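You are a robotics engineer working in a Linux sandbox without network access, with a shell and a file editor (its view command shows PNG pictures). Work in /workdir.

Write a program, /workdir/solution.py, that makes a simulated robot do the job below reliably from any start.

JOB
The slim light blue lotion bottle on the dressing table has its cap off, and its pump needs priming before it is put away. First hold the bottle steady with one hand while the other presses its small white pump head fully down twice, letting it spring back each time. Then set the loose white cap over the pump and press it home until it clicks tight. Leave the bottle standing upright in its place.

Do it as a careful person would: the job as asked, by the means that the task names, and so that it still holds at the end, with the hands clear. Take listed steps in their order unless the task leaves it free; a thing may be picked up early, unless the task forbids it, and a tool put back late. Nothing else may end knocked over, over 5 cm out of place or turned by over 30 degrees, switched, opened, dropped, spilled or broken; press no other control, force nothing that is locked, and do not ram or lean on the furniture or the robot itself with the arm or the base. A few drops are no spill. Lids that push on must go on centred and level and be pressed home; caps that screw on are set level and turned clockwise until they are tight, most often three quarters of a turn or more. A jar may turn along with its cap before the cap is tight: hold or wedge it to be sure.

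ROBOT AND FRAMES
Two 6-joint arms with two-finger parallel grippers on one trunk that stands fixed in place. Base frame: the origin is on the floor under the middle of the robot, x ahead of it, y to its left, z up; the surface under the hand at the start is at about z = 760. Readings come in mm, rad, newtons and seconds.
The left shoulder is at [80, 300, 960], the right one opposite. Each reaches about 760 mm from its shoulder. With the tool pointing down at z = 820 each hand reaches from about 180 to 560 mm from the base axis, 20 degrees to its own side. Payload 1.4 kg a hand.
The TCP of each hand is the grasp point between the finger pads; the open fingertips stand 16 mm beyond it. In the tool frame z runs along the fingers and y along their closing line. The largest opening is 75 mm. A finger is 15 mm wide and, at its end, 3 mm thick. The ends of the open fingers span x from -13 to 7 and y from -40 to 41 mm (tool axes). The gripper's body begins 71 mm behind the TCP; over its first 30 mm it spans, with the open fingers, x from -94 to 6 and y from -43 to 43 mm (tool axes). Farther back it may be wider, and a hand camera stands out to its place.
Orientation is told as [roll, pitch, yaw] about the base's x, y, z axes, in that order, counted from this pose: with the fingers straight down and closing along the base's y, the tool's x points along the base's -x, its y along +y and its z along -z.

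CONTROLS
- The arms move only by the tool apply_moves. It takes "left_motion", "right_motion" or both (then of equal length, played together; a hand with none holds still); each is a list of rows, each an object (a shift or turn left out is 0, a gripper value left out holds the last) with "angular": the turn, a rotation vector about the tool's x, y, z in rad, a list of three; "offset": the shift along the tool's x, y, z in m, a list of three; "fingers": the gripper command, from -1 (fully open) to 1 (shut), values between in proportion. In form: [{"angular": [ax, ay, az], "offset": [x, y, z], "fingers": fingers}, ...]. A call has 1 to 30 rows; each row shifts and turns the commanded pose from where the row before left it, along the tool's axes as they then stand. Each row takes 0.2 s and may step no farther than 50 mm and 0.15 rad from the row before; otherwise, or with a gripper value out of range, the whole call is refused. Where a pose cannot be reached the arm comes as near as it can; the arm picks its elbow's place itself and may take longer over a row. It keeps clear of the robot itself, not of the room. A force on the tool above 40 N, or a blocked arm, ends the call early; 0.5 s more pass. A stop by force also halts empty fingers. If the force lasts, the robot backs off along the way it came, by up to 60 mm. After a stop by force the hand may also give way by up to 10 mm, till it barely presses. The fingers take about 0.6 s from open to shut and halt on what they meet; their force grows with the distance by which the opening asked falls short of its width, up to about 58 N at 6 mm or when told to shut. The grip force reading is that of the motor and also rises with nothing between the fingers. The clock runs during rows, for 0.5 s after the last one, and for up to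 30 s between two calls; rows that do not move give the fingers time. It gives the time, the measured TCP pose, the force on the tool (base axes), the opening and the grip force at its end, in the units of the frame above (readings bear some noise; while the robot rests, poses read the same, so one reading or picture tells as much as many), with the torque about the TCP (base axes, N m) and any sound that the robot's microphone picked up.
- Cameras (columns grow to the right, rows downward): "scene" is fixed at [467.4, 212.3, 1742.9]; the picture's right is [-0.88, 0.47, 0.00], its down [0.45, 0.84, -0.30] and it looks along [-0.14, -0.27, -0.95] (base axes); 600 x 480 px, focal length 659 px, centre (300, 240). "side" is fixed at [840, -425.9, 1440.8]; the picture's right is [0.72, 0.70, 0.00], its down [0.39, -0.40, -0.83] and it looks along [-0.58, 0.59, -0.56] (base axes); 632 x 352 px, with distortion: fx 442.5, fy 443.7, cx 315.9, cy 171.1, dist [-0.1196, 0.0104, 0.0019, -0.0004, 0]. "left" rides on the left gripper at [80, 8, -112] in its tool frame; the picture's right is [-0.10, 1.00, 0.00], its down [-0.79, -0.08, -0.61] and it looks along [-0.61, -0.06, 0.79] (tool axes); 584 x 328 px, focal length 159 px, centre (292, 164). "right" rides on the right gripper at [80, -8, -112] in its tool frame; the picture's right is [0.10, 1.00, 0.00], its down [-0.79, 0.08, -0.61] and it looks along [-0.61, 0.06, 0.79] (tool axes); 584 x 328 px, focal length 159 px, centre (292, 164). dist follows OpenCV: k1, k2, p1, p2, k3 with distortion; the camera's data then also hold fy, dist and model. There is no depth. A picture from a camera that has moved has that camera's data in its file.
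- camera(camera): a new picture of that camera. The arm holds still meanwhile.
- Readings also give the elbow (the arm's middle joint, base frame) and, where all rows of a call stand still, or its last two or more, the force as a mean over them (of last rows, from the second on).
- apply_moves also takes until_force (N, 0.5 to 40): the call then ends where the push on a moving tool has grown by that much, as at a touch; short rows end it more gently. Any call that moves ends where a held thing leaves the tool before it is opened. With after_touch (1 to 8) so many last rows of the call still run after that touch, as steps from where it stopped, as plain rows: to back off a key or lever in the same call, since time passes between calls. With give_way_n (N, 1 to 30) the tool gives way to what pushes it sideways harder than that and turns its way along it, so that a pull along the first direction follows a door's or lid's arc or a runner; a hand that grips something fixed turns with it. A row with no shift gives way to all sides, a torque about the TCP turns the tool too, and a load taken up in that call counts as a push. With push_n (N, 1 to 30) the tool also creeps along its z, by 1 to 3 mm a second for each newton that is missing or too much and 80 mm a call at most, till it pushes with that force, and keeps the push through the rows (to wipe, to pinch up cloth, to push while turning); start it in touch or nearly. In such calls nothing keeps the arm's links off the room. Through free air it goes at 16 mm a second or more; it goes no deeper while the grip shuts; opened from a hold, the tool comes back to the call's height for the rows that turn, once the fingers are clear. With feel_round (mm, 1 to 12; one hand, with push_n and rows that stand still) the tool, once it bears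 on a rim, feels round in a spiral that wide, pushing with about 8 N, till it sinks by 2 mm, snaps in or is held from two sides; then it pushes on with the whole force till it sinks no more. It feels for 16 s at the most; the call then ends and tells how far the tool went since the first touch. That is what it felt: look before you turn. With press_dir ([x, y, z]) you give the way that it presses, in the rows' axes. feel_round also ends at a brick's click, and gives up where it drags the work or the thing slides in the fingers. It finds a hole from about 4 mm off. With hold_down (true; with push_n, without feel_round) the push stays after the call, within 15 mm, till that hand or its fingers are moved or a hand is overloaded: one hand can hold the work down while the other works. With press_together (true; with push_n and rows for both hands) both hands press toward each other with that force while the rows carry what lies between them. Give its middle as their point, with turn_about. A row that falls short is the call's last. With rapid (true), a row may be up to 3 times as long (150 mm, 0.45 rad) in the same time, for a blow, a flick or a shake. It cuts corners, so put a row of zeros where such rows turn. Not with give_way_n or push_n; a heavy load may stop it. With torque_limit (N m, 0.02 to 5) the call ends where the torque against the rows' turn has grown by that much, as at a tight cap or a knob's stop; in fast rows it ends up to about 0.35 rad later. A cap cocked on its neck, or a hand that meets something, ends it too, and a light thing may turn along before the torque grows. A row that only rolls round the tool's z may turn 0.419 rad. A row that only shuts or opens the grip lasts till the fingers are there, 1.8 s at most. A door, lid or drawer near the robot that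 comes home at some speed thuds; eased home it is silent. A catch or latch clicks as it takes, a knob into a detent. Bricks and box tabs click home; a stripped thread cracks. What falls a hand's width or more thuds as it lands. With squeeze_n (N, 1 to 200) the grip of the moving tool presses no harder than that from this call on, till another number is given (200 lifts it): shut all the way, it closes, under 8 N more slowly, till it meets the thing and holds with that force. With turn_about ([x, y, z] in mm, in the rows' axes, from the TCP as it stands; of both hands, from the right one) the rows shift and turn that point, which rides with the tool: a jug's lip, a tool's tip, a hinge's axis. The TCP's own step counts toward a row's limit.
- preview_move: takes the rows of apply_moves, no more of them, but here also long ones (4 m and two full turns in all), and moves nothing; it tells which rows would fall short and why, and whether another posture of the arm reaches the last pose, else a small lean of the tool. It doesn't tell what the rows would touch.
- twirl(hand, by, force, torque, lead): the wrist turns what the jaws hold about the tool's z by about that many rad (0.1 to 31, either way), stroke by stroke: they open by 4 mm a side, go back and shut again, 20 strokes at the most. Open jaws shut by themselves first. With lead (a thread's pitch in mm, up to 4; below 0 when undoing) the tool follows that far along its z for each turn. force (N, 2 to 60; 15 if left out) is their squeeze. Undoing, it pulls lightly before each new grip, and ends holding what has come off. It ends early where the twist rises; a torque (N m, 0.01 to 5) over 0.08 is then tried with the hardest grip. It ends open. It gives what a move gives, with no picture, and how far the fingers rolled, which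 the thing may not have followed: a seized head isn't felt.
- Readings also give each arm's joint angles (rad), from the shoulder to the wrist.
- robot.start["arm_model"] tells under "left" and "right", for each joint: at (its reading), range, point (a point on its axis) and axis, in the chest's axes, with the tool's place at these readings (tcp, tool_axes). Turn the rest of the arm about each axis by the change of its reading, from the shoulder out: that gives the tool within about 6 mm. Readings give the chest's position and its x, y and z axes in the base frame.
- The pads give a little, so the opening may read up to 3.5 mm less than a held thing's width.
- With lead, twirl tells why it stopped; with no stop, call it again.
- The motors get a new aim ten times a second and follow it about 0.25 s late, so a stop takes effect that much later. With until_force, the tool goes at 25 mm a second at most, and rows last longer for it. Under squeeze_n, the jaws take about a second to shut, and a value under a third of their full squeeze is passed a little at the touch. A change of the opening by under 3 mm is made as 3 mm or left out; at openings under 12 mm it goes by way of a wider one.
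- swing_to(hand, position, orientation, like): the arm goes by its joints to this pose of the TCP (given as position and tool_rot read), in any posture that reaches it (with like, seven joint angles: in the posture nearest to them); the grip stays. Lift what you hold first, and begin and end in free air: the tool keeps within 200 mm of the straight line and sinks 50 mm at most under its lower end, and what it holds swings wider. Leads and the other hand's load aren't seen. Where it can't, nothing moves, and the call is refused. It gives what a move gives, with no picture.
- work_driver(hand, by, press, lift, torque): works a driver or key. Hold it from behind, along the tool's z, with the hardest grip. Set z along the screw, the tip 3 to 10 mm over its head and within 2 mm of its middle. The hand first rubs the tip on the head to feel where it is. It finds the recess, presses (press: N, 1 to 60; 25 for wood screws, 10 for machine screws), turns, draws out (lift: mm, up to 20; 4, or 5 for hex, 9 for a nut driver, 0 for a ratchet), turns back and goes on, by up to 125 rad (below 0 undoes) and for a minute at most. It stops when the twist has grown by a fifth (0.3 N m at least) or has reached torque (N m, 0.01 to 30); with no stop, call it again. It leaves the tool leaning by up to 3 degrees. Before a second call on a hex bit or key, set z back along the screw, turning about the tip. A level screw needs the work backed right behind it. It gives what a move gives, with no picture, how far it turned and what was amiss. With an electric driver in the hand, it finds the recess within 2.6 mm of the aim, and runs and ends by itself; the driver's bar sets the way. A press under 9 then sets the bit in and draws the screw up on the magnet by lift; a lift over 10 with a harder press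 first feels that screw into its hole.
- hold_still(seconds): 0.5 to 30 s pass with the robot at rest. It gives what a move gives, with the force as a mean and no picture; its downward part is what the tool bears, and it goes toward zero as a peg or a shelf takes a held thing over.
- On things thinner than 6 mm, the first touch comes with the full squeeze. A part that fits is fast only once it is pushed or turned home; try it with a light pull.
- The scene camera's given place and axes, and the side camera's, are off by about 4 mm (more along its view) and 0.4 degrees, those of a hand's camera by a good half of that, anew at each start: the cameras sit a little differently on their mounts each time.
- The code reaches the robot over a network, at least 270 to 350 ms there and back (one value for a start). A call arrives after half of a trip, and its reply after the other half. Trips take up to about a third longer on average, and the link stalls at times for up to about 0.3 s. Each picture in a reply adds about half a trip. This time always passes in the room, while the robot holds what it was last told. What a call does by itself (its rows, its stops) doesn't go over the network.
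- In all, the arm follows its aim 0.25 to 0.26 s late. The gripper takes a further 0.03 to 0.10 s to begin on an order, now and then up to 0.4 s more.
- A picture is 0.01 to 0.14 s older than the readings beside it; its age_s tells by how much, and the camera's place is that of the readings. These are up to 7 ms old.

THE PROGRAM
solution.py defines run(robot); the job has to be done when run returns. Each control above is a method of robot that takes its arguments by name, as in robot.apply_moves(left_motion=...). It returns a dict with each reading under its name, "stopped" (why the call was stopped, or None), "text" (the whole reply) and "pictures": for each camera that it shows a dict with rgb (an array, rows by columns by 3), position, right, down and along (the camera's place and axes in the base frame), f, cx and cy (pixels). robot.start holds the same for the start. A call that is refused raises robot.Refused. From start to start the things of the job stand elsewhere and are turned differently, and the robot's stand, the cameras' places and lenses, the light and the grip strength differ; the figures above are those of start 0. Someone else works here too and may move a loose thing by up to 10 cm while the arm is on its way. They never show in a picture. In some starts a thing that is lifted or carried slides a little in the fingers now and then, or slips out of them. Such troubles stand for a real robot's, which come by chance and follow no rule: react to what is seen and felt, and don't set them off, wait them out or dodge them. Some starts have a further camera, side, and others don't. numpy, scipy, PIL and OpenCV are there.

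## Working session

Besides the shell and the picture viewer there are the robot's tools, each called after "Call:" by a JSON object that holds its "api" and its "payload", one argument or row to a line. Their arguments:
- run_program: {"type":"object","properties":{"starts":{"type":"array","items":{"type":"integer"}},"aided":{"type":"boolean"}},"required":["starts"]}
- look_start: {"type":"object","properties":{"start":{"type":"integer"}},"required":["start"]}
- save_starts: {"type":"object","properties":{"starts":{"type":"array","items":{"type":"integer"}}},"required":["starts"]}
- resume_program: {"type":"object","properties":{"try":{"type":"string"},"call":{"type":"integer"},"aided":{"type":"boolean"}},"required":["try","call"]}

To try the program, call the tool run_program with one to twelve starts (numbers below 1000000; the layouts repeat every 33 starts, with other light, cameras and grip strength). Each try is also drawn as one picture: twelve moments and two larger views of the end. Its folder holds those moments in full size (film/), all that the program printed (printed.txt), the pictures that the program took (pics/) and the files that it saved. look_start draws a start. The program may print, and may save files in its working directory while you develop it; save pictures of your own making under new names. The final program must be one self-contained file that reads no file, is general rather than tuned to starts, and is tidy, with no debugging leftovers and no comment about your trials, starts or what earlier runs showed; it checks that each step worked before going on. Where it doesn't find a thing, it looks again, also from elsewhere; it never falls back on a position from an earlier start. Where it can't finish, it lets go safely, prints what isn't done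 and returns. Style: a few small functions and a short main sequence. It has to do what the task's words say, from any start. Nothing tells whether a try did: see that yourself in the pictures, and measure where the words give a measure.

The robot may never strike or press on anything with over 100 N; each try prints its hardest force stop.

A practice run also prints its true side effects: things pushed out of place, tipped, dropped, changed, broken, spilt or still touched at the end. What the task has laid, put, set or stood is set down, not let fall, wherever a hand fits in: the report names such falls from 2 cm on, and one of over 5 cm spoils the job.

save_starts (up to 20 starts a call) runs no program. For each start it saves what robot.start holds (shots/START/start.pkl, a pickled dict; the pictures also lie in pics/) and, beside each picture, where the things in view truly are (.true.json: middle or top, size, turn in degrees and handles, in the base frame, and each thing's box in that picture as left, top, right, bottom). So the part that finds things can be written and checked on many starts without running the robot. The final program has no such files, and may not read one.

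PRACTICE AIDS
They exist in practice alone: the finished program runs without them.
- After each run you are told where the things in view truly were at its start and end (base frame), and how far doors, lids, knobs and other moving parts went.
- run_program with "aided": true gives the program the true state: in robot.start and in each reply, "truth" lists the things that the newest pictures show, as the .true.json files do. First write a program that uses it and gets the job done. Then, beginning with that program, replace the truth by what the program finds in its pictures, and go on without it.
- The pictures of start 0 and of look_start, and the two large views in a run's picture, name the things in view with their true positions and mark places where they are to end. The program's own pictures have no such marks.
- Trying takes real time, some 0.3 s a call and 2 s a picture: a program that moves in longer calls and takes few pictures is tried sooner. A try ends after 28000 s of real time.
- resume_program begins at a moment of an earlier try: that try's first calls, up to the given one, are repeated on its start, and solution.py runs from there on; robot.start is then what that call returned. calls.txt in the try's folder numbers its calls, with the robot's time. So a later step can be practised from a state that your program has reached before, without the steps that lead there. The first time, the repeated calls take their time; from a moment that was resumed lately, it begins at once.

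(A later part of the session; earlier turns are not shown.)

Call:
{"api": "run_program", "payload": {
  "starts": [330016,330015,330032,330005,330007,330024,330027,330000,330003,330011,330019,330029]
}}

```text
start 330016: the program ran to its end; ended at 291 s after 182 calls; force stops 0; side effects: none; picture: runs/054_start330016/film.png
truly, at the start (base frame, mm): face lotion bottle middle [546.0, 88.0, 818.0], turned -160.0 degrees; face lotion bottle pump middle [546.0, 88.0, 886.0], slid to -0.0 (shut 0.0, open 4.0); face lotion bottle cap middle [490.0, 100.0, 775.0], turned -90.0 degrees; expired clay mask jar lid middle [690.0, 240.0, 798.0], turned -90.0 degrees; honey cream jar lid middle [675.0, 415.0, 797.0], turned -75.0 degrees; expired clay mask jar middle [690.0, 240.0, 781.0], turned -90.0 degrees; honey cream jar middle [675.0, 415.0, 780.0], turned -75.0 degrees; aloe cream jar lid middle [710.0, 330.0, 803.0], turned -15.0 degrees; aloe cream jar middle [710.0, 330.0, 782.0], turned -15.0 degrees; lip balm stick cap middle [690.0, 160.0, 816.0], turned -90.0 degrees; lip balm stick middle [690.0, 160.0, 792.0], turned -90.0 degrees; shea butter jar lid middle [728.0, 389.0, 795.0], turned -16.0 degrees; enzyme mask jar lid middle [752.0, 294.0, 783.0], turned 5.0 degrees; give-away box middle [750.0, -270.0, 805.0], turned -92.0 degrees; lip balm stick cap middle [710.0, 110.0, 816.0], turned -70.0 degrees; enzyme mask jar middle [752.0, 294.0, 773.0], turned 5.0 degrees
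truly, at the end (base frame, mm): face lotion bottle middle [541.0, 94.0, 818.0], turned -159.0 degrees; face lotion bottle pump middle [541.0, 94.0, 886.0], slid to -0.0 (shut 0.0, open 4.0); face lotion bottle cap middle [541.0, 94.0, 882.0], turned -103.0 degrees; honey cream jar lid middle [675.0, 415.0, 797.0], turned -75.0 degrees; honey cream jar middle [675.0, 415.0, 780.0], turned -75.0 degrees; expired clay mask jar lid middle [690.0, 240.0, 798.0], turned -90.0 degrees; aloe cream jar lid middle [710.0, 330.0, 803.0], turned -15.0 degrees; expired clay mask jar middle [690.0, 240.0, 781.0], turned -90.0 degrees; aloe cream jar middle [710.0, 330.0, 782.0], turned -15.0 degrees; shea butter jar lid middle [728.0, 389.0, 795.0], turned -16.0 degrees; lip balm stick cap middle [690.0, 160.0, 816.0], turned -90.0 degrees; sleep cream jar lid middle [710.0, 495.0, 797.0], turned -132.0 degrees; lip balm stick middle [690.0, 160.0, 792.0], turned -90.0 degrees; sleep cream jar middle [710.0, 495.0, 781.0], turned -132.0 degrees; day cream jar lid middle [685.0, 575.0, 798.0], turned -40.0 degrees; enzyme mask jar lid middle [752.0, 294.0, 783.0], turned 5.0 degrees
truly, parts that move: face lotion bottle pump slides from 0 (shut) to 4 (open) mm: -0 at the start, -0 to 4 on the way, -0 at the end
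The pump is primed and the cap is on tight.

start 330015: the program ran to its end; ended at 303 s after 177 calls; force stops 0; side effects: none; picture: runs/054_start330015/film.png
truly, at the start (base frame, mm): face lotion bottle middle [422.0, -18.0, 818.0], turned -160.0 degrees; face lotion bottle pump middle [422.0, -18.0, 886.0], slid to -0.0 (shut 0.0, open 4.0); honey cream jar lid middle [625.0, 365.0, 797.0], turned -75.0 degrees; honey cream jar middle [625.0, 365.0, 780.0], turned -75.0 degrees; aloe cream jar lid middle [660.0, 280.0, 803.0], turned -15.0 degrees; face lotion bottle cap middle [440.0, 50.0, 775.0], turned -90.0 degrees; expired clay mask jar lid middle [640.0, 190.0, 798.0], turned -90.0 degrees; aloe cream jar middle [660.0, 280.0, 782.0], turned -15.0 degrees; expired clay mask jar middle [640.0, 190.0, 781.0], turned -90.0 degrees; shea butter jar lid middle [678.0, 339.0, 795.0], turned -16.0 degrees; shea butter jar middle [678.0, 339.0, 779.0], turned -16.0 degrees; sleep cream jar lid middle [660.0, 445.0, 797.0], turned -132.0 degrees; lip balm stick cap middle [640.0, 110.0, 816.0], turned -90.0 degrees; sleep cream jar middle [660.0, 445.0, 781.0], turned -132.0 degrees; give-away box middle [700.0, -320.0, 805.0], turned -92.0 degrees; lip balm stick middle [640.0, 110.0, 792.0], turned -90.0 degrees
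truly, at the end (base frame, mm): face lotion bottle middle [421.0, -20.0, 818.0], turned -161.0 degrees; face lotion bottle pump middle [421.0, -20.0, 886.0], slid to -0.0 (shut 0.0, open 4.0); honey cream jar lid middle [625.0, 365.0, 797.0], turned -75.0 degrees; honey cream jar middle [625.0, 365.0, 780.0], turned -75.0 degrees; face lotion bottle cap middle [421.0, -20.0, 882.0], turned -50.0 degrees; aloe cream jar lid middle [660.0, 280.0, 803.0], turned -15.0 degrees; sleep cream jar lid middle [660.0, 445.0, 797.0], turned -132.0 degrees; aloe cream jar middle [660.0, 280.0, 782.0], turned -15.0 degrees; shea butter jar lid middle [678.0, 339.0, 795.0], turned -16.0 degrees; expired clay mask jar lid middle [640.0, 190.0, 798.0], turned -90.0 degrees; sleep cream jar middle [660.0, 445.0, 781.0], turned -132.0 degrees; day cream jar lid middle [635.0, 525.0, 798.0], turned -40.0 degrees; shea butter jar middle [678.0, 339.0, 779.0], turned -16.0 degrees; expired clay mask jar middle [640.0, 190.0, 781.0], turned -90.0 degrees; day cream jar middle [635.0, 525.0, 781.0], turned -40.0 degrees; give-away box middle [700.0, -320.0, 805.0], turned -92.0 degrees
truly, parts that move: face lotion bottle pump slides from 0 (shut) to 4 (open) mm: -0 at the start, -0 to 4 on the way, -0 at the end
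The pump is primed and the cap is on tight.

start 330032: the program ran to its end; ended at 301 s after 190 calls; force stops 0; side effects: none; picture: runs/054_start330032/film.png
truly, at the start (base frame, mm): face lotion bottle middle [552.0, 3.0, 818.0], turned -97.0 degrees; face lotion bottle pump middle [552.0, 3.0, 886.0], slid to -0.0 (shut 0.0, open 4.0); honey cream jar lid middle [625.0, 365.0, 797.0], turned -75.0 degrees; honey cream jar middle [625.0, 365.0, 780.0], turned -75.0 degrees; aloe cream jar lid middle [660.0, 280.0, 803.0], turned -15.0 degrees; face lotion bottle cap middle [440.0, 50.0, 775.0], turned -90.0 degrees; expired clay mask jar lid middle [640.0, 190.0, 798.0], turned -90.0 degrees; aloe cream jar middle [660.0, 280.0, 782.0], turned -15.0 degrees; expired clay mask jar middle [640.0, 190.0, 781.0], turned -90.0 degrees; shea butter jar lid middle [678.0, 339.0, 795.0], turned -16.0 degrees; shea butter jar middle [678.0, 339.0, 779.0], turned -16.0 degrees; sleep cream jar lid middle [660.0, 445.0, 797.0], turned -132.0 degrees; sleep cream jar middle [660.0, 445.0, 781.0], turned -132.0 degrees; lip balm stick cap middle [640.0, 110.0, 816.0], turned -90.0 degrees; give-away box middle [700.0, -320.0, 805.0], turned -92.0 degrees; lip balm stick middle [640.0, 110.0, 792.0], turned -90.0 degrees
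truly, at the end (base frame, mm): face lotion bottle middle [546.0, 16.0, 818.0], turned -94.0 degrees; face lotion bottle pump middle [546.0, 16.0, 886.0], slid to -0.0 (shut 0.0, open 4.0); honey cream jar lid middle [625.0, 365.0, 797.0], turned -75.0 degrees; honey cream jar middle [625.0, 365.0, 780.0], turned -75.0 degrees; aloe cream jar lid middle [660.0, 280.0, 803.0], turned -15.0 degrees; sleep cream jar lid middle [660.0, 445.0, 797.0], turned -132.0 degrees; aloe cream jar middle [660.0, 280.0, 782.0], turned -15.0 degrees; shea butter jar lid middle [678.0, 339.0, 795.0], turned -16.0 degrees; expired clay mask jar lid middle [640.0, 190.0, 798.0], turned -90.0 degrees; sleep cream jar middle [660.0, 445.0, 781.0], turned -132.0 degrees; day cream jar lid middle [635.0, 525.0, 798.0], turned -40.0 degrees; shea butter jar middle [678.0, 339.0, 779.0], turned -16.0 degrees; expired clay mask jar middle [640.0, 190.0, 781.0], turned -90.0 degrees; day cream jar middle [635.0, 525.0, 781.0], turned -40.0 degrees; give-away box middle [700.0, -320.0, 805.0], turned -92.0 degrees; eye patches carton middle [718.0, 404.0, 819.0], turned -53.0 degrees
truly, parts that move: face lotion bottle pump slides from 0 (shut) to 4 (open) mm: -0 at the start, -0 to 4 on the way, -0 at the end
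The pump is primed and the cap is on tight.

start 330005: the program ran to its end; ended at 412 s after 266 calls; force stops 0; side effects: none; picture: runs/054_start330005/film.png
truly, at the start (base frame, mm): face lotion bottle middle [591.0, 119.0, 818.0], turned 135.0 degrees; face lotion bottle pump middle [591.0, 119.0, 886.0], slid to -0.0 (shut 0.0, open 4.0); face lotion bottle cap middle [540.0, 100.0, 775.0], turned -90.0 degrees; expired clay mask jar lid middle [740.0, 240.0, 798.0], turned -90.0 degrees; honey cream jar lid middle [725.0, 415.0, 797.0], turned -75.0 degrees; expired clay mask jar middle [740.0, 240.0, 781.0], turned -90.0 degrees; honey cream jar middle [725.0, 415.0, 780.0], turned -75.0 degrees; aloe cream jar lid middle [760.0, 330.0, 803.0], turned -15.0 degrees; lip balm stick cap middle [740.0, 160.0, 816.0], turned -90.0 degrees; aloe cream jar middle [760.0, 330.0, 782.0], turned -15.0 degrees; lip balm stick middle [740.0, 160.0, 792.0], turned -90.0 degrees; shea butter jar lid middle [778.0, 389.0, 795.0], turned -16.0 degrees; shea butter jar middle [778.0, 389.0, 779.0], turned -16.0 degrees; lip balm stick cap middle [760.0, 110.0, 816.0], turned -70.0 degrees; give-away box middle [800.0, -270.0, 805.0], turned -92.0 degrees; enzyme mask jar lid middle [802.0, 294.0, 783.0], turned 5.0 degrees
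truly, at the end (base frame, mm): face lotion bottle middle [591.0, 129.0, 818.0], turned 135.0 degrees; face lotion bottle pump middle [591.0, 129.0, 886.0], slid to -0.0 (shut 0.0, open 4.0); face lotion bottle cap middle [591.0, 129.0, 882.0], turned -125.0 degrees; honey cream jar lid middle [725.0, 415.0, 797.0], turned -75.0 degrees; honey cream jar middle [725.0, 415.0, 780.0], turned -75.0 degrees; expired clay mask jar lid middle [740.0, 240.0, 798.0], turned -90.0 degrees; aloe cream jar lid middle [760.0, 330.0, 803.0], turned -15.0 degrees; long lip serum pen cap middle [355.0, 714.0, 753.0], turned -93.0 degrees; expired clay mask jar middle [740.0, 240.0, 781.0], turned -90.0 degrees; long lip serum pen middle [309.0, 716.0, 753.0], turned -93.0 degrees; aloe cream jar middle [760.0, 330.0, 782.0], turned -15.0 degrees; lip balm stick cap middle [740.0, 160.0, 816.0], turned -90.0 degrees; lip scrub jar lid middle [392.0, 747.0, 775.0], turned 111.0 degrees; shea butter jar lid middle [778.0, 389.0, 795.0], turned -16.0 degrees; slotted basket middle [365.0, 736.0, 755.0], turned -90.0 degrees; hand balm pot lid middle [358.0, 740.0, 753.0], turned -90.0 degrees
truly, parts that move: face lotion bottle pump slides from 0 (shut) to 4 (open) mm: -0 at the start, -0 to 4 on the way, -0 at the end
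The pump is primed and the cap is on tight.

start 330007: the program ran to its end; ended at 315 s after 190 calls; force stops 0; side effects: none; picture: runs/054_start330007/film.png
truly, at the start (base frame, mm): face lotion bottle middle [550.0, 9.0, 818.0], turned -19.0 degrees; face lotion bottle pump middle [550.0, 9.0, 886.0], slid to -0.0 (shut 0.0, open 4.0); honey cream jar lid middle [625.0, 365.0, 797.0], turned -75.0 degrees; honey cream jar middle [625.0, 365.0, 780.0], turned -75.0 degrees; aloe cream jar lid middle [660.0, 280.0, 803.0], turned -15.0 degrees; face lotion bottle cap middle [440.0, 50.0, 775.0], turned -90.0 degrees; expired clay mask jar lid middle [640.0, 190.0, 798.0], turned -90.0 degrees; aloe cream jar middle [660.0, 280.0, 782.0], turned -15.0 degrees; expired clay mask jar middle [640.0, 190.0, 781.0], turned -90.0 degrees; shea butter jar lid middle [678.0, 339.0, 795.0], turned -16.0 degrees; shea butter jar middle [678.0, 339.0, 779.0], turned -16.0 degrees; sleep cream jar lid middle [660.0, 445.0, 797.0], turned -132.0 degrees; give-away box middle [700.0, -320.0, 805.0], turned -92.0 degrees; sleep cream jar middle [660.0, 445.0, 781.0], turned -132.0 degrees; lip balm stick cap middle [640.0, 110.0, 816.0], turned -90.0 degrees; lip balm stick middle [640.0, 110.0, 792.0], turned -90.0 degrees
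truly, at the end (base frame, mm): face lotion bottle middle [555.0, 13.0, 818.0], turned -17.0 degrees; face lotion bottle pump middle [555.0, 13.0, 886.0], slid to -0.0 (shut 0.0, open 4.0); honey cream jar lid middle [625.0, 365.0, 797.0], turned -75.0 degrees; honey cream jar middle [625.0, 365.0, 780.0], turned -75.0 degrees; aloe cream jar lid middle [660.0, 280.0, 803.0], turned -15.0 degrees; sleep cream jar lid middle [660.0, 445.0, 797.0], turned -132.0 degrees; shea butter jar lid middle [678.0, 339.0, 795.0], turned -16.0 degrees; aloe cream jar middle [660.0, 280.0, 782.0], turned -15.0 degrees; day cream jar lid middle [635.0, 525.0, 798.0], turned -40.0 degrees; expired clay mask jar lid middle [640.0, 190.0, 798.0], turned -90.0 degrees; sleep cream jar middle [660.0, 445.0, 781.0], turned -132.0 degrees; shea butter jar middle [678.0, 339.0, 779.0], turned -16.0 degrees; day cream jar middle [635.0, 525.0, 781.0], turned -40.0 degrees; expired clay mask jar middle [640.0, 190.0, 781.0], turned -90.0 degrees; give-away box middle [700.0, -320.0, 805.0], turned -92.0 degrees; eye patches carton middle [718.0, 404.0, 819.0], turned -53.0 degrees
truly, parts that move: face lotion bottle pump slides from 0 (shut) to 4 (open) mm: -0 at the start, -0 to 4 on the way, -0 at the end
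The pump is primed and the cap is on tight.

start 330024: the program ran to its end; ended at 371 s after 241 calls; force stops 0; side effects: none; picture: runs/054_start330024/film.png
truly, at the start (base frame, mm): face lotion bottle middle [503.0, -9.0, 818.0], turned -28.0 degrees; face lotion bottle pump middle [503.0, -9.0, 886.0], slid to -0.0 (shut 0.0, open 4.0); face lotion bottle cap middle [540.0, 50.0, 775.0], turned -90.0 degrees; honey cream jar lid middle [725.0, 365.0, 797.0], turned -75.0 degrees; honey cream jar middle [725.0, 365.0, 780.0], turned -75.0 degrees; expired clay mask jar lid middle [740.0, 190.0, 798.0], turned -90.0 degrees; aloe cream jar lid middle [760.0, 280.0, 803.0], turned -15.0 degrees; expired clay mask jar middle [740.0, 190.0, 781.0], turned -90.0 degrees; aloe cream jar middle [760.0, 280.0, 782.0], turned -15.0 degrees; retinol cream jar lid middle [457.0, 679.0, 794.0], turned 0.0 degrees; shea butter jar lid middle [778.0, 339.0, 795.0], turned -16.0 degrees; shea butter jar middle [778.0, 339.0, 779.0], turned -16.0 degrees; sleep cream jar lid middle [760.0, 445.0, 797.0], turned -132.0 degrees; lip balm stick cap middle [740.0, 110.0, 816.0], turned -90.0 degrees; sleep cream jar middle [760.0, 445.0, 781.0], turned -132.0 degrees; lip balm stick middle [740.0, 110.0, 792.0], turned -90.0 degrees
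truly, at the end (base frame, mm): face lotion bottle middle [497.0, -23.0, 818.0], turned -28.0 degrees; face lotion bottle pump middle [497.0, -23.0, 886.0], slid to -0.0 (shut 0.0, open 4.0); face lotion bottle cap middle [497.0, -23.0, 882.0], turned -40.0 degrees; retinol cream jar lid middle [457.0, 679.0, 794.0], turned 0.0 degrees; lip scrub jar lid middle [392.0, 697.0, 775.0], turned 111.0 degrees; slotted basket middle [365.0, 686.0, 755.0], turned -90.0 degrees; honey cream jar lid middle [725.0, 365.0, 797.0], turned -75.0 degrees; honey cream jar middle [725.0, 365.0, 780.0], turned -75.0 degrees; renewing serum bottle dropper middle [422.0, 748.0, 786.0], turned -90.0 degrees; aloe cream jar lid middle [760.0, 280.0, 803.0], turned -15.0 degrees; essence bottle cap middle [465.0, 751.0, 809.0], turned -90.0 degrees; sleep cream jar lid middle [760.0, 445.0, 797.0], turned -132.0 degrees
truly, parts that move: face lotion bottle pump slides from 0 (shut) to 4 (open) mm: -0 at the start, -0 to 4 on the way, -0 at the end
The pump is primed and the cap is on tight.

start 330027: the program ran to its end; ended at 298 s after 189 calls; force stops 0; side effects: none; picture: runs/054_start330027/film.png
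truly, at the start (base frame, mm): face lotion bottle middle [601.0, 32.0, 818.0], turned 24.0 degrees; face lotion bottle pump middle [601.0, 32.0, 886.0], slid to -0.0 (shut 0.0, open 4.0); face lotion bottle cap middle [490.0, 50.0, 775.0], turned -90.0 degrees; honey cream jar lid middle [675.0, 365.0, 797.0], turned -75.0 degrees; honey cream jar middle [675.0, 365.0, 780.0], turned -75.0 degrees; aloe cream jar lid middle [710.0, 280.0, 803.0], turned -15.0 degrees; expired clay mask jar lid middle [690.0, 190.0, 798.0], turned -90.0 degrees; expired clay mask jar middle [690.0, 190.0, 781.0], turned -90.0 degrees; aloe cream jar middle [710.0, 280.0, 782.0], turned -15.0 degrees; shea butter jar lid middle [728.0, 339.0, 795.0], turned -16.0 degrees; shea butter jar middle [728.0, 339.0, 779.0], turned -16.0 degrees; lip balm stick cap middle [690.0, 110.0, 816.0], turned -90.0 degrees; sleep cream jar lid middle [710.0, 445.0, 797.0], turned -132.0 degrees; sleep cream jar middle [710.0, 445.0, 781.0], turned -132.0 degrees; lip balm stick middle [690.0, 110.0, 792.0], turned -90.0 degrees; give-away box middle [750.0, -320.0, 805.0], turned -92.0 degrees
truly, at the end (base frame, mm): face lotion bottle middle [608.0, 30.0, 818.0], turned 25.0 degrees; face lotion bottle pump middle [608.0, 30.0, 886.0], slid to -0.0 (shut 0.0, open 4.0); honey cream jar lid middle [675.0, 365.0, 797.0], turned -75.0 degrees; honey cream jar middle [675.0, 365.0, 780.0], turned -75.0 degrees; retinol cream jar lid middle [407.0, 679.0, 794.0], turned 0.0 degrees; aloe cream jar lid middle [710.0, 280.0, 803.0], turned -15.0 degrees; sleep cream jar lid middle [710.0, 445.0, 797.0], turned -132.0 degrees; expired clay mask jar lid middle [690.0, 190.0, 798.0], turned -90.0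 degrees; aloe cream jar middle [710.0, 280.0, 782.0], turned -15.0 degrees; shea butter jar lid middle [728.0, 339.0, 795.0], turned -16.0 degrees; day cream jar lid middle [685.0, 525.0, 798.0], turned -40.0 degrees; sleep cream jar middle [710.0, 445.0, 781.0], turned -132.0 degrees; expired clay mask jar middle [690.0, 190.0, 781.0], turned -90.0 degrees; slotted basket middle [315.0, 686.0, 755.0], turned -90.0 degrees; face lotion bottle cap middle [608.0, 30.0, 882.0], turned -92.0 degrees; lip mask jar lid middle [462.0, 689.0, 764.0], turned -90.0 degrees
truly, parts that move: face lotion bottle pump slides from 0 (shut) to 4 (open) mm: -0 at the start, -0 to 4 on the way, -0 at the end
The pump is primed and the cap is on tight.

start 330000: the program ran to its end; ended at 446 s after 247 calls; force stops 0; side effects: none; picture: runs/054_start330000/film.png
truly, at the start (base frame, mm): face lotion bottle middle [477.0, 45.0, 818.0], turned -167.0 degrees; face lotion bottle pump middle [477.0, 45.0, 886.0], slid to -0.0 (shut 0.0, open 4.0); face lotion bottle cap middle [490.0, 100.0, 775.0], turned -90.0 degrees; expired clay mask jar lid middle [690.0, 240.0, 798.0], turned -90.0 degrees; honey cream jar lid middle [675.0, 415.0, 797.0], turned -75.0 degrees; expired clay mask jar middle [690.0, 240.0, 781.0], turned -90.0 degrees; honey cream jar middle [675.0, 415.0, 780.0], turned -75.0 degrees; aloe cream jar lid middle [710.0, 330.0, 803.0], turned -15.0 degrees; aloe cream jar middle [710.0, 330.0, 782.0], turned -15.0 degrees; lip balm stick cap middle [690.0, 160.0, 816.0], turned -90.0 degrees; lip balm stick middle [690.0, 160.0, 792.0], turned -90.0 degrees; shea butter jar lid middle [728.0, 389.0, 795.0], turned -16.0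 degrees; shea butter jar middle [728.0, 389.0, 779.0], turned -16.0 degrees; give-away box middle [750.0, -270.0, 805.0], turned -92.0 degrees; enzyme mask jar lid middle [752.0, 294.0, 783.0], turned 5.0 degrees; lip balm stick cap middle [710.0, 110.0, 816.0], turned -70.0 degrees
truly, at the end (base frame, mm): face lotion bottle middle [479.0, 42.0, 818.0], turned -167.0 degrees; face lotion bottle pump middle [479.0, 42.0, 886.0], slid to -0.0 (shut 0.0, open 4.0); face lotion bottle cap middle [479.0, 42.0, 882.0], turned -35.0 degrees; honey cream jar lid middle [675.0, 415.0, 797.0], turned -75.0 degrees; honey cream jar middle [675.0, 415.0, 780.0], turned -75.0 degrees; aloe cream jar lid middle [710.0, 330.0, 803.0], turned -15.0 degrees; expired clay mask jar lid middle [690.0, 240.0, 798.0], turned -90.0 degrees; expired clay mask jar middle [690.0, 240.0, 781.0], turned -90.0 degrees; aloe cream jar middle [710.0, 330.0, 782.0], turned -15.0 degrees; shea butter jar lid middle [728.0, 389.0, 795.0], turned -16.0 degrees; lip balm stick cap middle [690.0, 160.0, 816.0], turned -90.0 degrees; sleep cream jar lid middle [710.0, 495.0, 797.0], turned -132.0 degrees; shea butter jar middle [728.0, 389.0, 779.0], turned -16.0 degrees; sleep cream jar middle [710.0, 495.0, 781.0], turned -132.0 degrees; lip balm stick middle [690.0, 160.0, 792.0], turned -90.0 degrees; day cream jar lid middle [685.0, 575.0, 798.0], turned -40.0 degrees
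truly, parts that move: face lotion bottle pump slides from 0 (shut) to 4 (open) mm: -0 at the start, -0 to 4 on the way, -0 at the end
Trouble: the bottle or its cap is not to be seen
Trouble: the bottle or its cap is not to be seen
Trouble: the bottle or its cap is not to be seen
Trouble: the bottle or its cap is not to be seen
Trouble: the bottle or its cap is not to be seen
Trouble: the bottle or its cap is not to be seen
Trouble: the bottle or its cap is not to be seen
Trouble: the bottle or its cap is not to be seen
The pump is primed and the cap is on tight.

start 330003: the program ran to its end; ended at 270 s after 168 calls; force stops 0; side effects: none; picture: runs/054_start330003/film.png
truly, at the start (base frame, mm): face lotion bottle middle [432.0, -73.0, 818.0], turned 90.0 degrees; face lotion bottle pump middle [432.0, -73.0, 886.0], slid to -0.0 (shut 0.0, open 4.0); honey cream jar lid middle [625.0, 365.0, 797.0], turned -75.0 degrees; honey cream jar middle [625.0, 365.0, 780.0], turned -75.0 degrees; aloe cream jar lid middle [660.0, 280.0, 803.0], turned -15.0 degrees; face lotion bottle cap middle [440.0, 50.0, 775.0], turned -90.0 degrees; expired clay mask jar lid middle [640.0, 190.0, 798.0], turned -90.0 degrees; aloe cream jar middle [660.0, 280.0, 782.0], turned -15.0 degrees; expired clay mask jar middle [640.0, 190.0, 781.0], turned -90.0 degrees; shea butter jar lid middle [678.0, 339.0, 795.0], turned -16.0 degrees; shea butter jar middle [678.0, 339.0, 779.0], turned -16.0 degrees; sleep cream jar lid middle [660.0, 445.0, 797.0], turned -132.0 degrees; lip balm stick cap middle [640.0, 110.0, 816.0], turned -90.0 degrees; give-away box middle [700.0, -320.0, 805.0], turned -92.0 degrees; lip balm stick middle [640.0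, 110.0, 792.0], turned -90.0 degrees; enzyme mask jar lid middle [702.0, 244.0, 783.0], turned 5.0 degrees
truly, at the end (base frame, mm): face lotion bottle middle [441.0, -68.0, 818.0], turned 90.0 degrees; face lotion bottle pump middle [441.0, -68.0, 886.0], slid to -0.0 (shut 0.0, open 4.0); face lotion bottle cap middle [441.0, -68.0, 882.0], turned -105.0 degrees; honey cream jar lid middle [625.0, 365.0, 797.0], turned -75.0 degrees; honey cream jar middle [625.0, 365.0, 780.0], turned -75.0 degrees; aloe cream jar lid middle [660.0, 280.0, 803.0], turned -15.0 degrees; sleep cream jar lid middle [660.0, 445.0, 797.0], turned -132.0 degrees; aloe cream jar middle [660.0, 280.0, 782.0], turned -15.0 degrees; shea butter jar lid middle [678.0, 339.0, 795.0], turned -16.0 degrees; expired clay mask jar lid middle [640.0, 190.0, 798.0], turned -90.0 degrees; sleep cream jar middle [660.0, 445.0, 781.0], turned -132.0 degrees; day cream jar lid middle [635.0, 525.0, 798.0], turned -40.0 degrees; shea butter jar middle [678.0, 339.0, 779.0], turned -16.0 degrees; expired clay mask jar middle [640.0, 190.0, 781.0], turned -90.0 degrees; day cream jar middle [635.0, 525.0, 781.0], turned -40.0 degrees; give-away box middle [700.0, -320.0, 805.0], turned -92.0 degrees
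truly, parts that move: face lotion bottle pump slides from 0 (shut) to 4 (open) mm: -0 at the start, -0 to 4 on the way, -0 at the end
The pump is primed and the cap is on tight.

start 330011: the program ran to its end; ended at 299 s after 183 calls; force stops 0; side effects: none; picture: runs/054_start330011/film.png
truly, at the start (base frame, mm): face lotion bottle middle [563.0, -151.0, 818.0], turned 78.0 degrees; face lotion bottle pump middle [563.0, -151.0, 886.0], slid to -0.0 (shut 0.0, open 4.0); face lotion bottle cap middle [540.0, 50.0, 775.0], turned -90.0 degrees; honey cream jar lid middle [725.0, 365.0, 797.0], turned -75.0 degrees; honey cream jar middle [725.0, 365.0, 780.0], turned -75.0 degrees; expired clay mask jar lid middle [740.0, 190.0, 798.0], turned -90.0 degrees; aloe cream jar lid middle [760.0, 280.0, 803.0], turned -15.0 degrees; expired clay mask jar middle [740.0, 190.0, 781.0], turned -90.0 degrees; aloe cream jar middle [760.0, 280.0, 782.0], turned -15.0 degrees; retinol cream jar lid middle [457.0, 679.0, 794.0], turned 0.0 degrees; shea butter jar lid middle [778.0, 339.0, 795.0], turned -16.0 degrees; shea butter jar middle [778.0, 339.0, 779.0], turned -16.0 degrees; long lip serum pen middle [309.0, 666.0, 753.0], turned -93.0 degrees; sleep cream jar lid middle [760.0, 445.0, 797.0], turned -132.0 degrees; lip balm stick cap middle [740.0, 110.0, 816.0], turned -90.0 degrees; sleep cream jar middle [760.0, 445.0, 781.0], turned -132.0 degrees
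truly, at the end (base frame, mm): face lotion bottle middle [573.0, -150.0, 818.0], turned 77.0 degrees; face lotion bottle pump middle [573.0, -150.0, 886.0], slid to -0.0 (shut 0.0, open 4.0); face lotion bottle cap middle [573.0, -150.0, 882.0], turned -110.0 degrees; long lip serum pen middle [309.0, 666.0, 753.0], turned -93.0 degrees; honey cream jar lid middle [725.0, 365.0, 797.0], turned -75.0 degrees; slotted basket middle [365.0, 686.0, 755.0], turned -90.0 degrees; lip butter tube middle [297.0, 680.0, 738.0], turned 90.0 degrees; honey cream jar middle [725.0, 365.0, 780.0], turned -75.0 degrees; lip butter tube cap middle [263.0, 680.0, 743.0], turned 90.0 degrees; lip care stick middle [287.0, 691.0, 750.0], turned -96.0 degrees; rose lotion bottle cap middle [369.0, 746.0, 807.0], turned -90.0 degrees; renewing serum bottle dropper middle [422.0, 748.0, 786.0], turned -90.0 degrees; aloe cream jar lid middle [760.0, 280.0, 803.0], turned -15.0 degrees; essence bottle cap middle [465.0, 751.0, 809.0], turned -90.0 degrees; sleep cream jar lid middle [760.0, 445.0, 797.0], turned -132.0 degrees; day cream jar lid middle [735.0, 525.0, 798.0], turned -40.0 degrees
truly, parts that move: face lotion bottle pump slides from 0 (shut) to 4 (open) mm: -0 at the start, -0 to 4 on the way, -0 at the end
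The pump is primed and the cap is on tight.

start 330019: the program ran to its end; ended at 304 s after 187 calls; force stops 0; side effects: none; picture: runs/054_start330019/film.png
truly, at the start (base frame, mm): face lotion bottle middle [564.0, 46.0, 818.0], turned -69.0 degrees; face lotion bottle pump middle [564.0, 46.0, 886.0], slid to -0.0 (shut 0.0, open 4.0); face lotion bottle cap middle [490.0, 50.0, 775.0], turned -90.0 degrees; honey cream jar lid middle [675.0, 365.0, 797.0], turned -75.0 degrees; honey cream jar middle [675.0, 365.0, 780.0], turned -75.0 degrees; aloe cream jar lid middle [710.0, 280.0, 803.0], turned -15.0 degrees; expired clay mask jar lid middle [690.0, 190.0, 798.0], turned -90.0 degrees; expired clay mask jar middle [690.0, 190.0, 781.0], turned -90.0 degrees; aloe cream jar middle [710.0, 280.0, 782.0], turned -15.0 degrees; shea butter jar lid middle [728.0, 339.0, 795.0], turned -16.0 degrees; shea butter jar middle [728.0, 339.0, 779.0], turned -16.0 degrees; sleep cream jar lid middle [710.0, 445.0, 797.0], turned -132.0 degrees; lip balm stick cap middle [690.0, 110.0, 816.0], turned -90.0 degrees; sleep cream jar middle [710.0, 445.0, 781.0], turned -132.0 degrees; lip balm stick middle [690.0, 110.0, 792.0], turned -90.0 degrees; give-away box middle [750.0, -320.0, 805.0], turned -92.0 degrees
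truly, at the end (base frame, mm): face lotion bottle middle [558.0, 55.0, 818.0], turned -68.0 degrees; face lotion bottle pump middle [558.0, 55.0, 886.0], slid to -0.0 (shut 0.0, open 4.0); honey cream jar lid middle [675.0, 365.0, 797.0], turned -75.0 degrees; face lotion bottle cap middle [558.0, 55.0, 882.0], turned -109.0 degrees; honey cream jar middle [675.0, 365.0, 780.0], turned -75.0 degrees; aloe cream jar lid middle [710.0, 280.0, 803.0], turned -15.0 degrees; sleep cream jar lid middle [710.0, 445.0, 797.0], turned -132.0 degrees; expired clay mask jar lid middle [690.0, 190.0, 798.0], turned -90.0 degrees; aloe cream jar middle [710.0, 280.0, 782.0], turned -15.0 degrees; shea butter jar lid middle [728.0, 339.0, 795.0], turned -16.0 degrees; day cream jar lid middle [685.0, 525.0, 798.0], turned -40.0 degrees; sleep cream jar middle [710.0, 445.0, 781.0], turned -132.0 degrees; expired clay mask jar middle [690.0, 190.0, 781.0], turned -90.0 degrees; shea butter jar middle [728.0, 339.0, 779.0], turned -16.0 degrees; day cream jar middle [685.0, 525.0, 781.0], turned -40.0 degrees; lip balm stick cap middle [690.0, 110.0, 816.0], turned -90.0 degrees
truly, parts that move: face lotion bottle pump slides from 0 (shut) to 4 (open) mm: -0 at the start, -0 to 4 on the way, -0 at the end
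The pump is primed and the cap is on tight.

start 330029: the program ran to its end; ended at 358 s after 221 calls; force stops 0; side effects: none; picture: runs/054_start330029/film.png
truly, at the start (base frame, mm): face lotion bottle middle [411.0, -60.0, 818.0], turned -172.0 degrees; face lotion bottle pump middle [411.0, -60.0, 886.0], slid to -0.0 (shut 0.0, open 4.0); face lotion bottle cap middle [490.0, 50.0, 775.0], turned -90.0 degrees; honey cream jar lid middle [675.0, 365.0, 797.0], turned -75.0 degrees; honey cream jar middle [675.0, 365.0, 780.0], turned -75.0 degrees; expired clay mask jar lid middle [690.0, 190.0, 798.0], turned -90.0 degrees; aloe cream jar lid middle [710.0, 280.0, 803.0], turned -15.0 degrees; expired clay mask jar middle [690.0, 190.0, 781.0], turned -90.0 degrees; aloe cream jar middle [710.0, 280.0, 782.0], turned -15.0 degrees; shea butter jar lid middle [728.0, 339.0, 795.0], turned -16.0 degrees; shea butter jar middle [728.0, 339.0, 779.0], turned -16.0 degrees; lip balm stick cap middle [690.0, 110.0, 816.0], turned -90.0 degrees; sleep cream jar lid middle [710.0, 445.0, 797.0], turned -132.0 degrees; sleep cream jar middle [710.0, 445.0, 781.0], turned -132.0 degrees; lip balm stick middle [690.0, 110.0, 792.0], turned -90.0 degrees; give-away box middle [750.0, -320.0, 805.0], turned -92.0 degrees
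truly, at the end (base frame, mm): face lotion bottle middle [411.0, -58.0, 818.0], turned -172.0 degrees; face lotion bottle pump middle [411.0, -58.0, 886.0], slid to -0.0 (shut 0.0, open 4.0); face lotion bottle cap middle [411.0, -58.0, 882.0], turned -111.0 degrees; honey cream jar lid middle [675.0, 365.0, 797.0], turned -75.0 degrees; honey cream jar middle [675.0, 365.0, 780.0], turned -75.0 degrees; retinol cream jar lid middle [407.0, 679.0, 794.0], turned 0.0 degrees; aloe cream jar lid middle [710.0, 280.0, 803.0], turned -15.0 degrees; sleep cream jar lid middle [710.0, 445.0, 797.0], turned -132.0 degrees; aloe cream jar middle [710.0, 280.0, 782.0], turned -15.0 degrees; expired clay mask jar lid middle [690.0, 190.0, 798.0], turned -90.0 degrees; shea butter jar lid middle [728.0, 339.0, 795.0], turned -16.0 degrees; day cream jar lid middle [685.0, 525.0, 798.0], turned -40.0 degrees; sleep cream jar middle [710.0, 445.0, 781.0], turned -132.0 degrees; expired clay mask jar middle [690.0, 190.0, 781.0], turned -90.0 degrees; slotted basket middle [315.0, 686.0, 755.0], turned -90.0 degrees; shea butter jar middle [728.0, 339.0, 779.0], turned -16.0 degrees
truly, parts that move: face lotion bottle pump slides from 0 (shut) to 4 (open) mm: -0 at the start, -0 to 4 on the way, -0 at the end
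Trouble: the pump head did not go down
The pump is primed and the cap is on tight.
```

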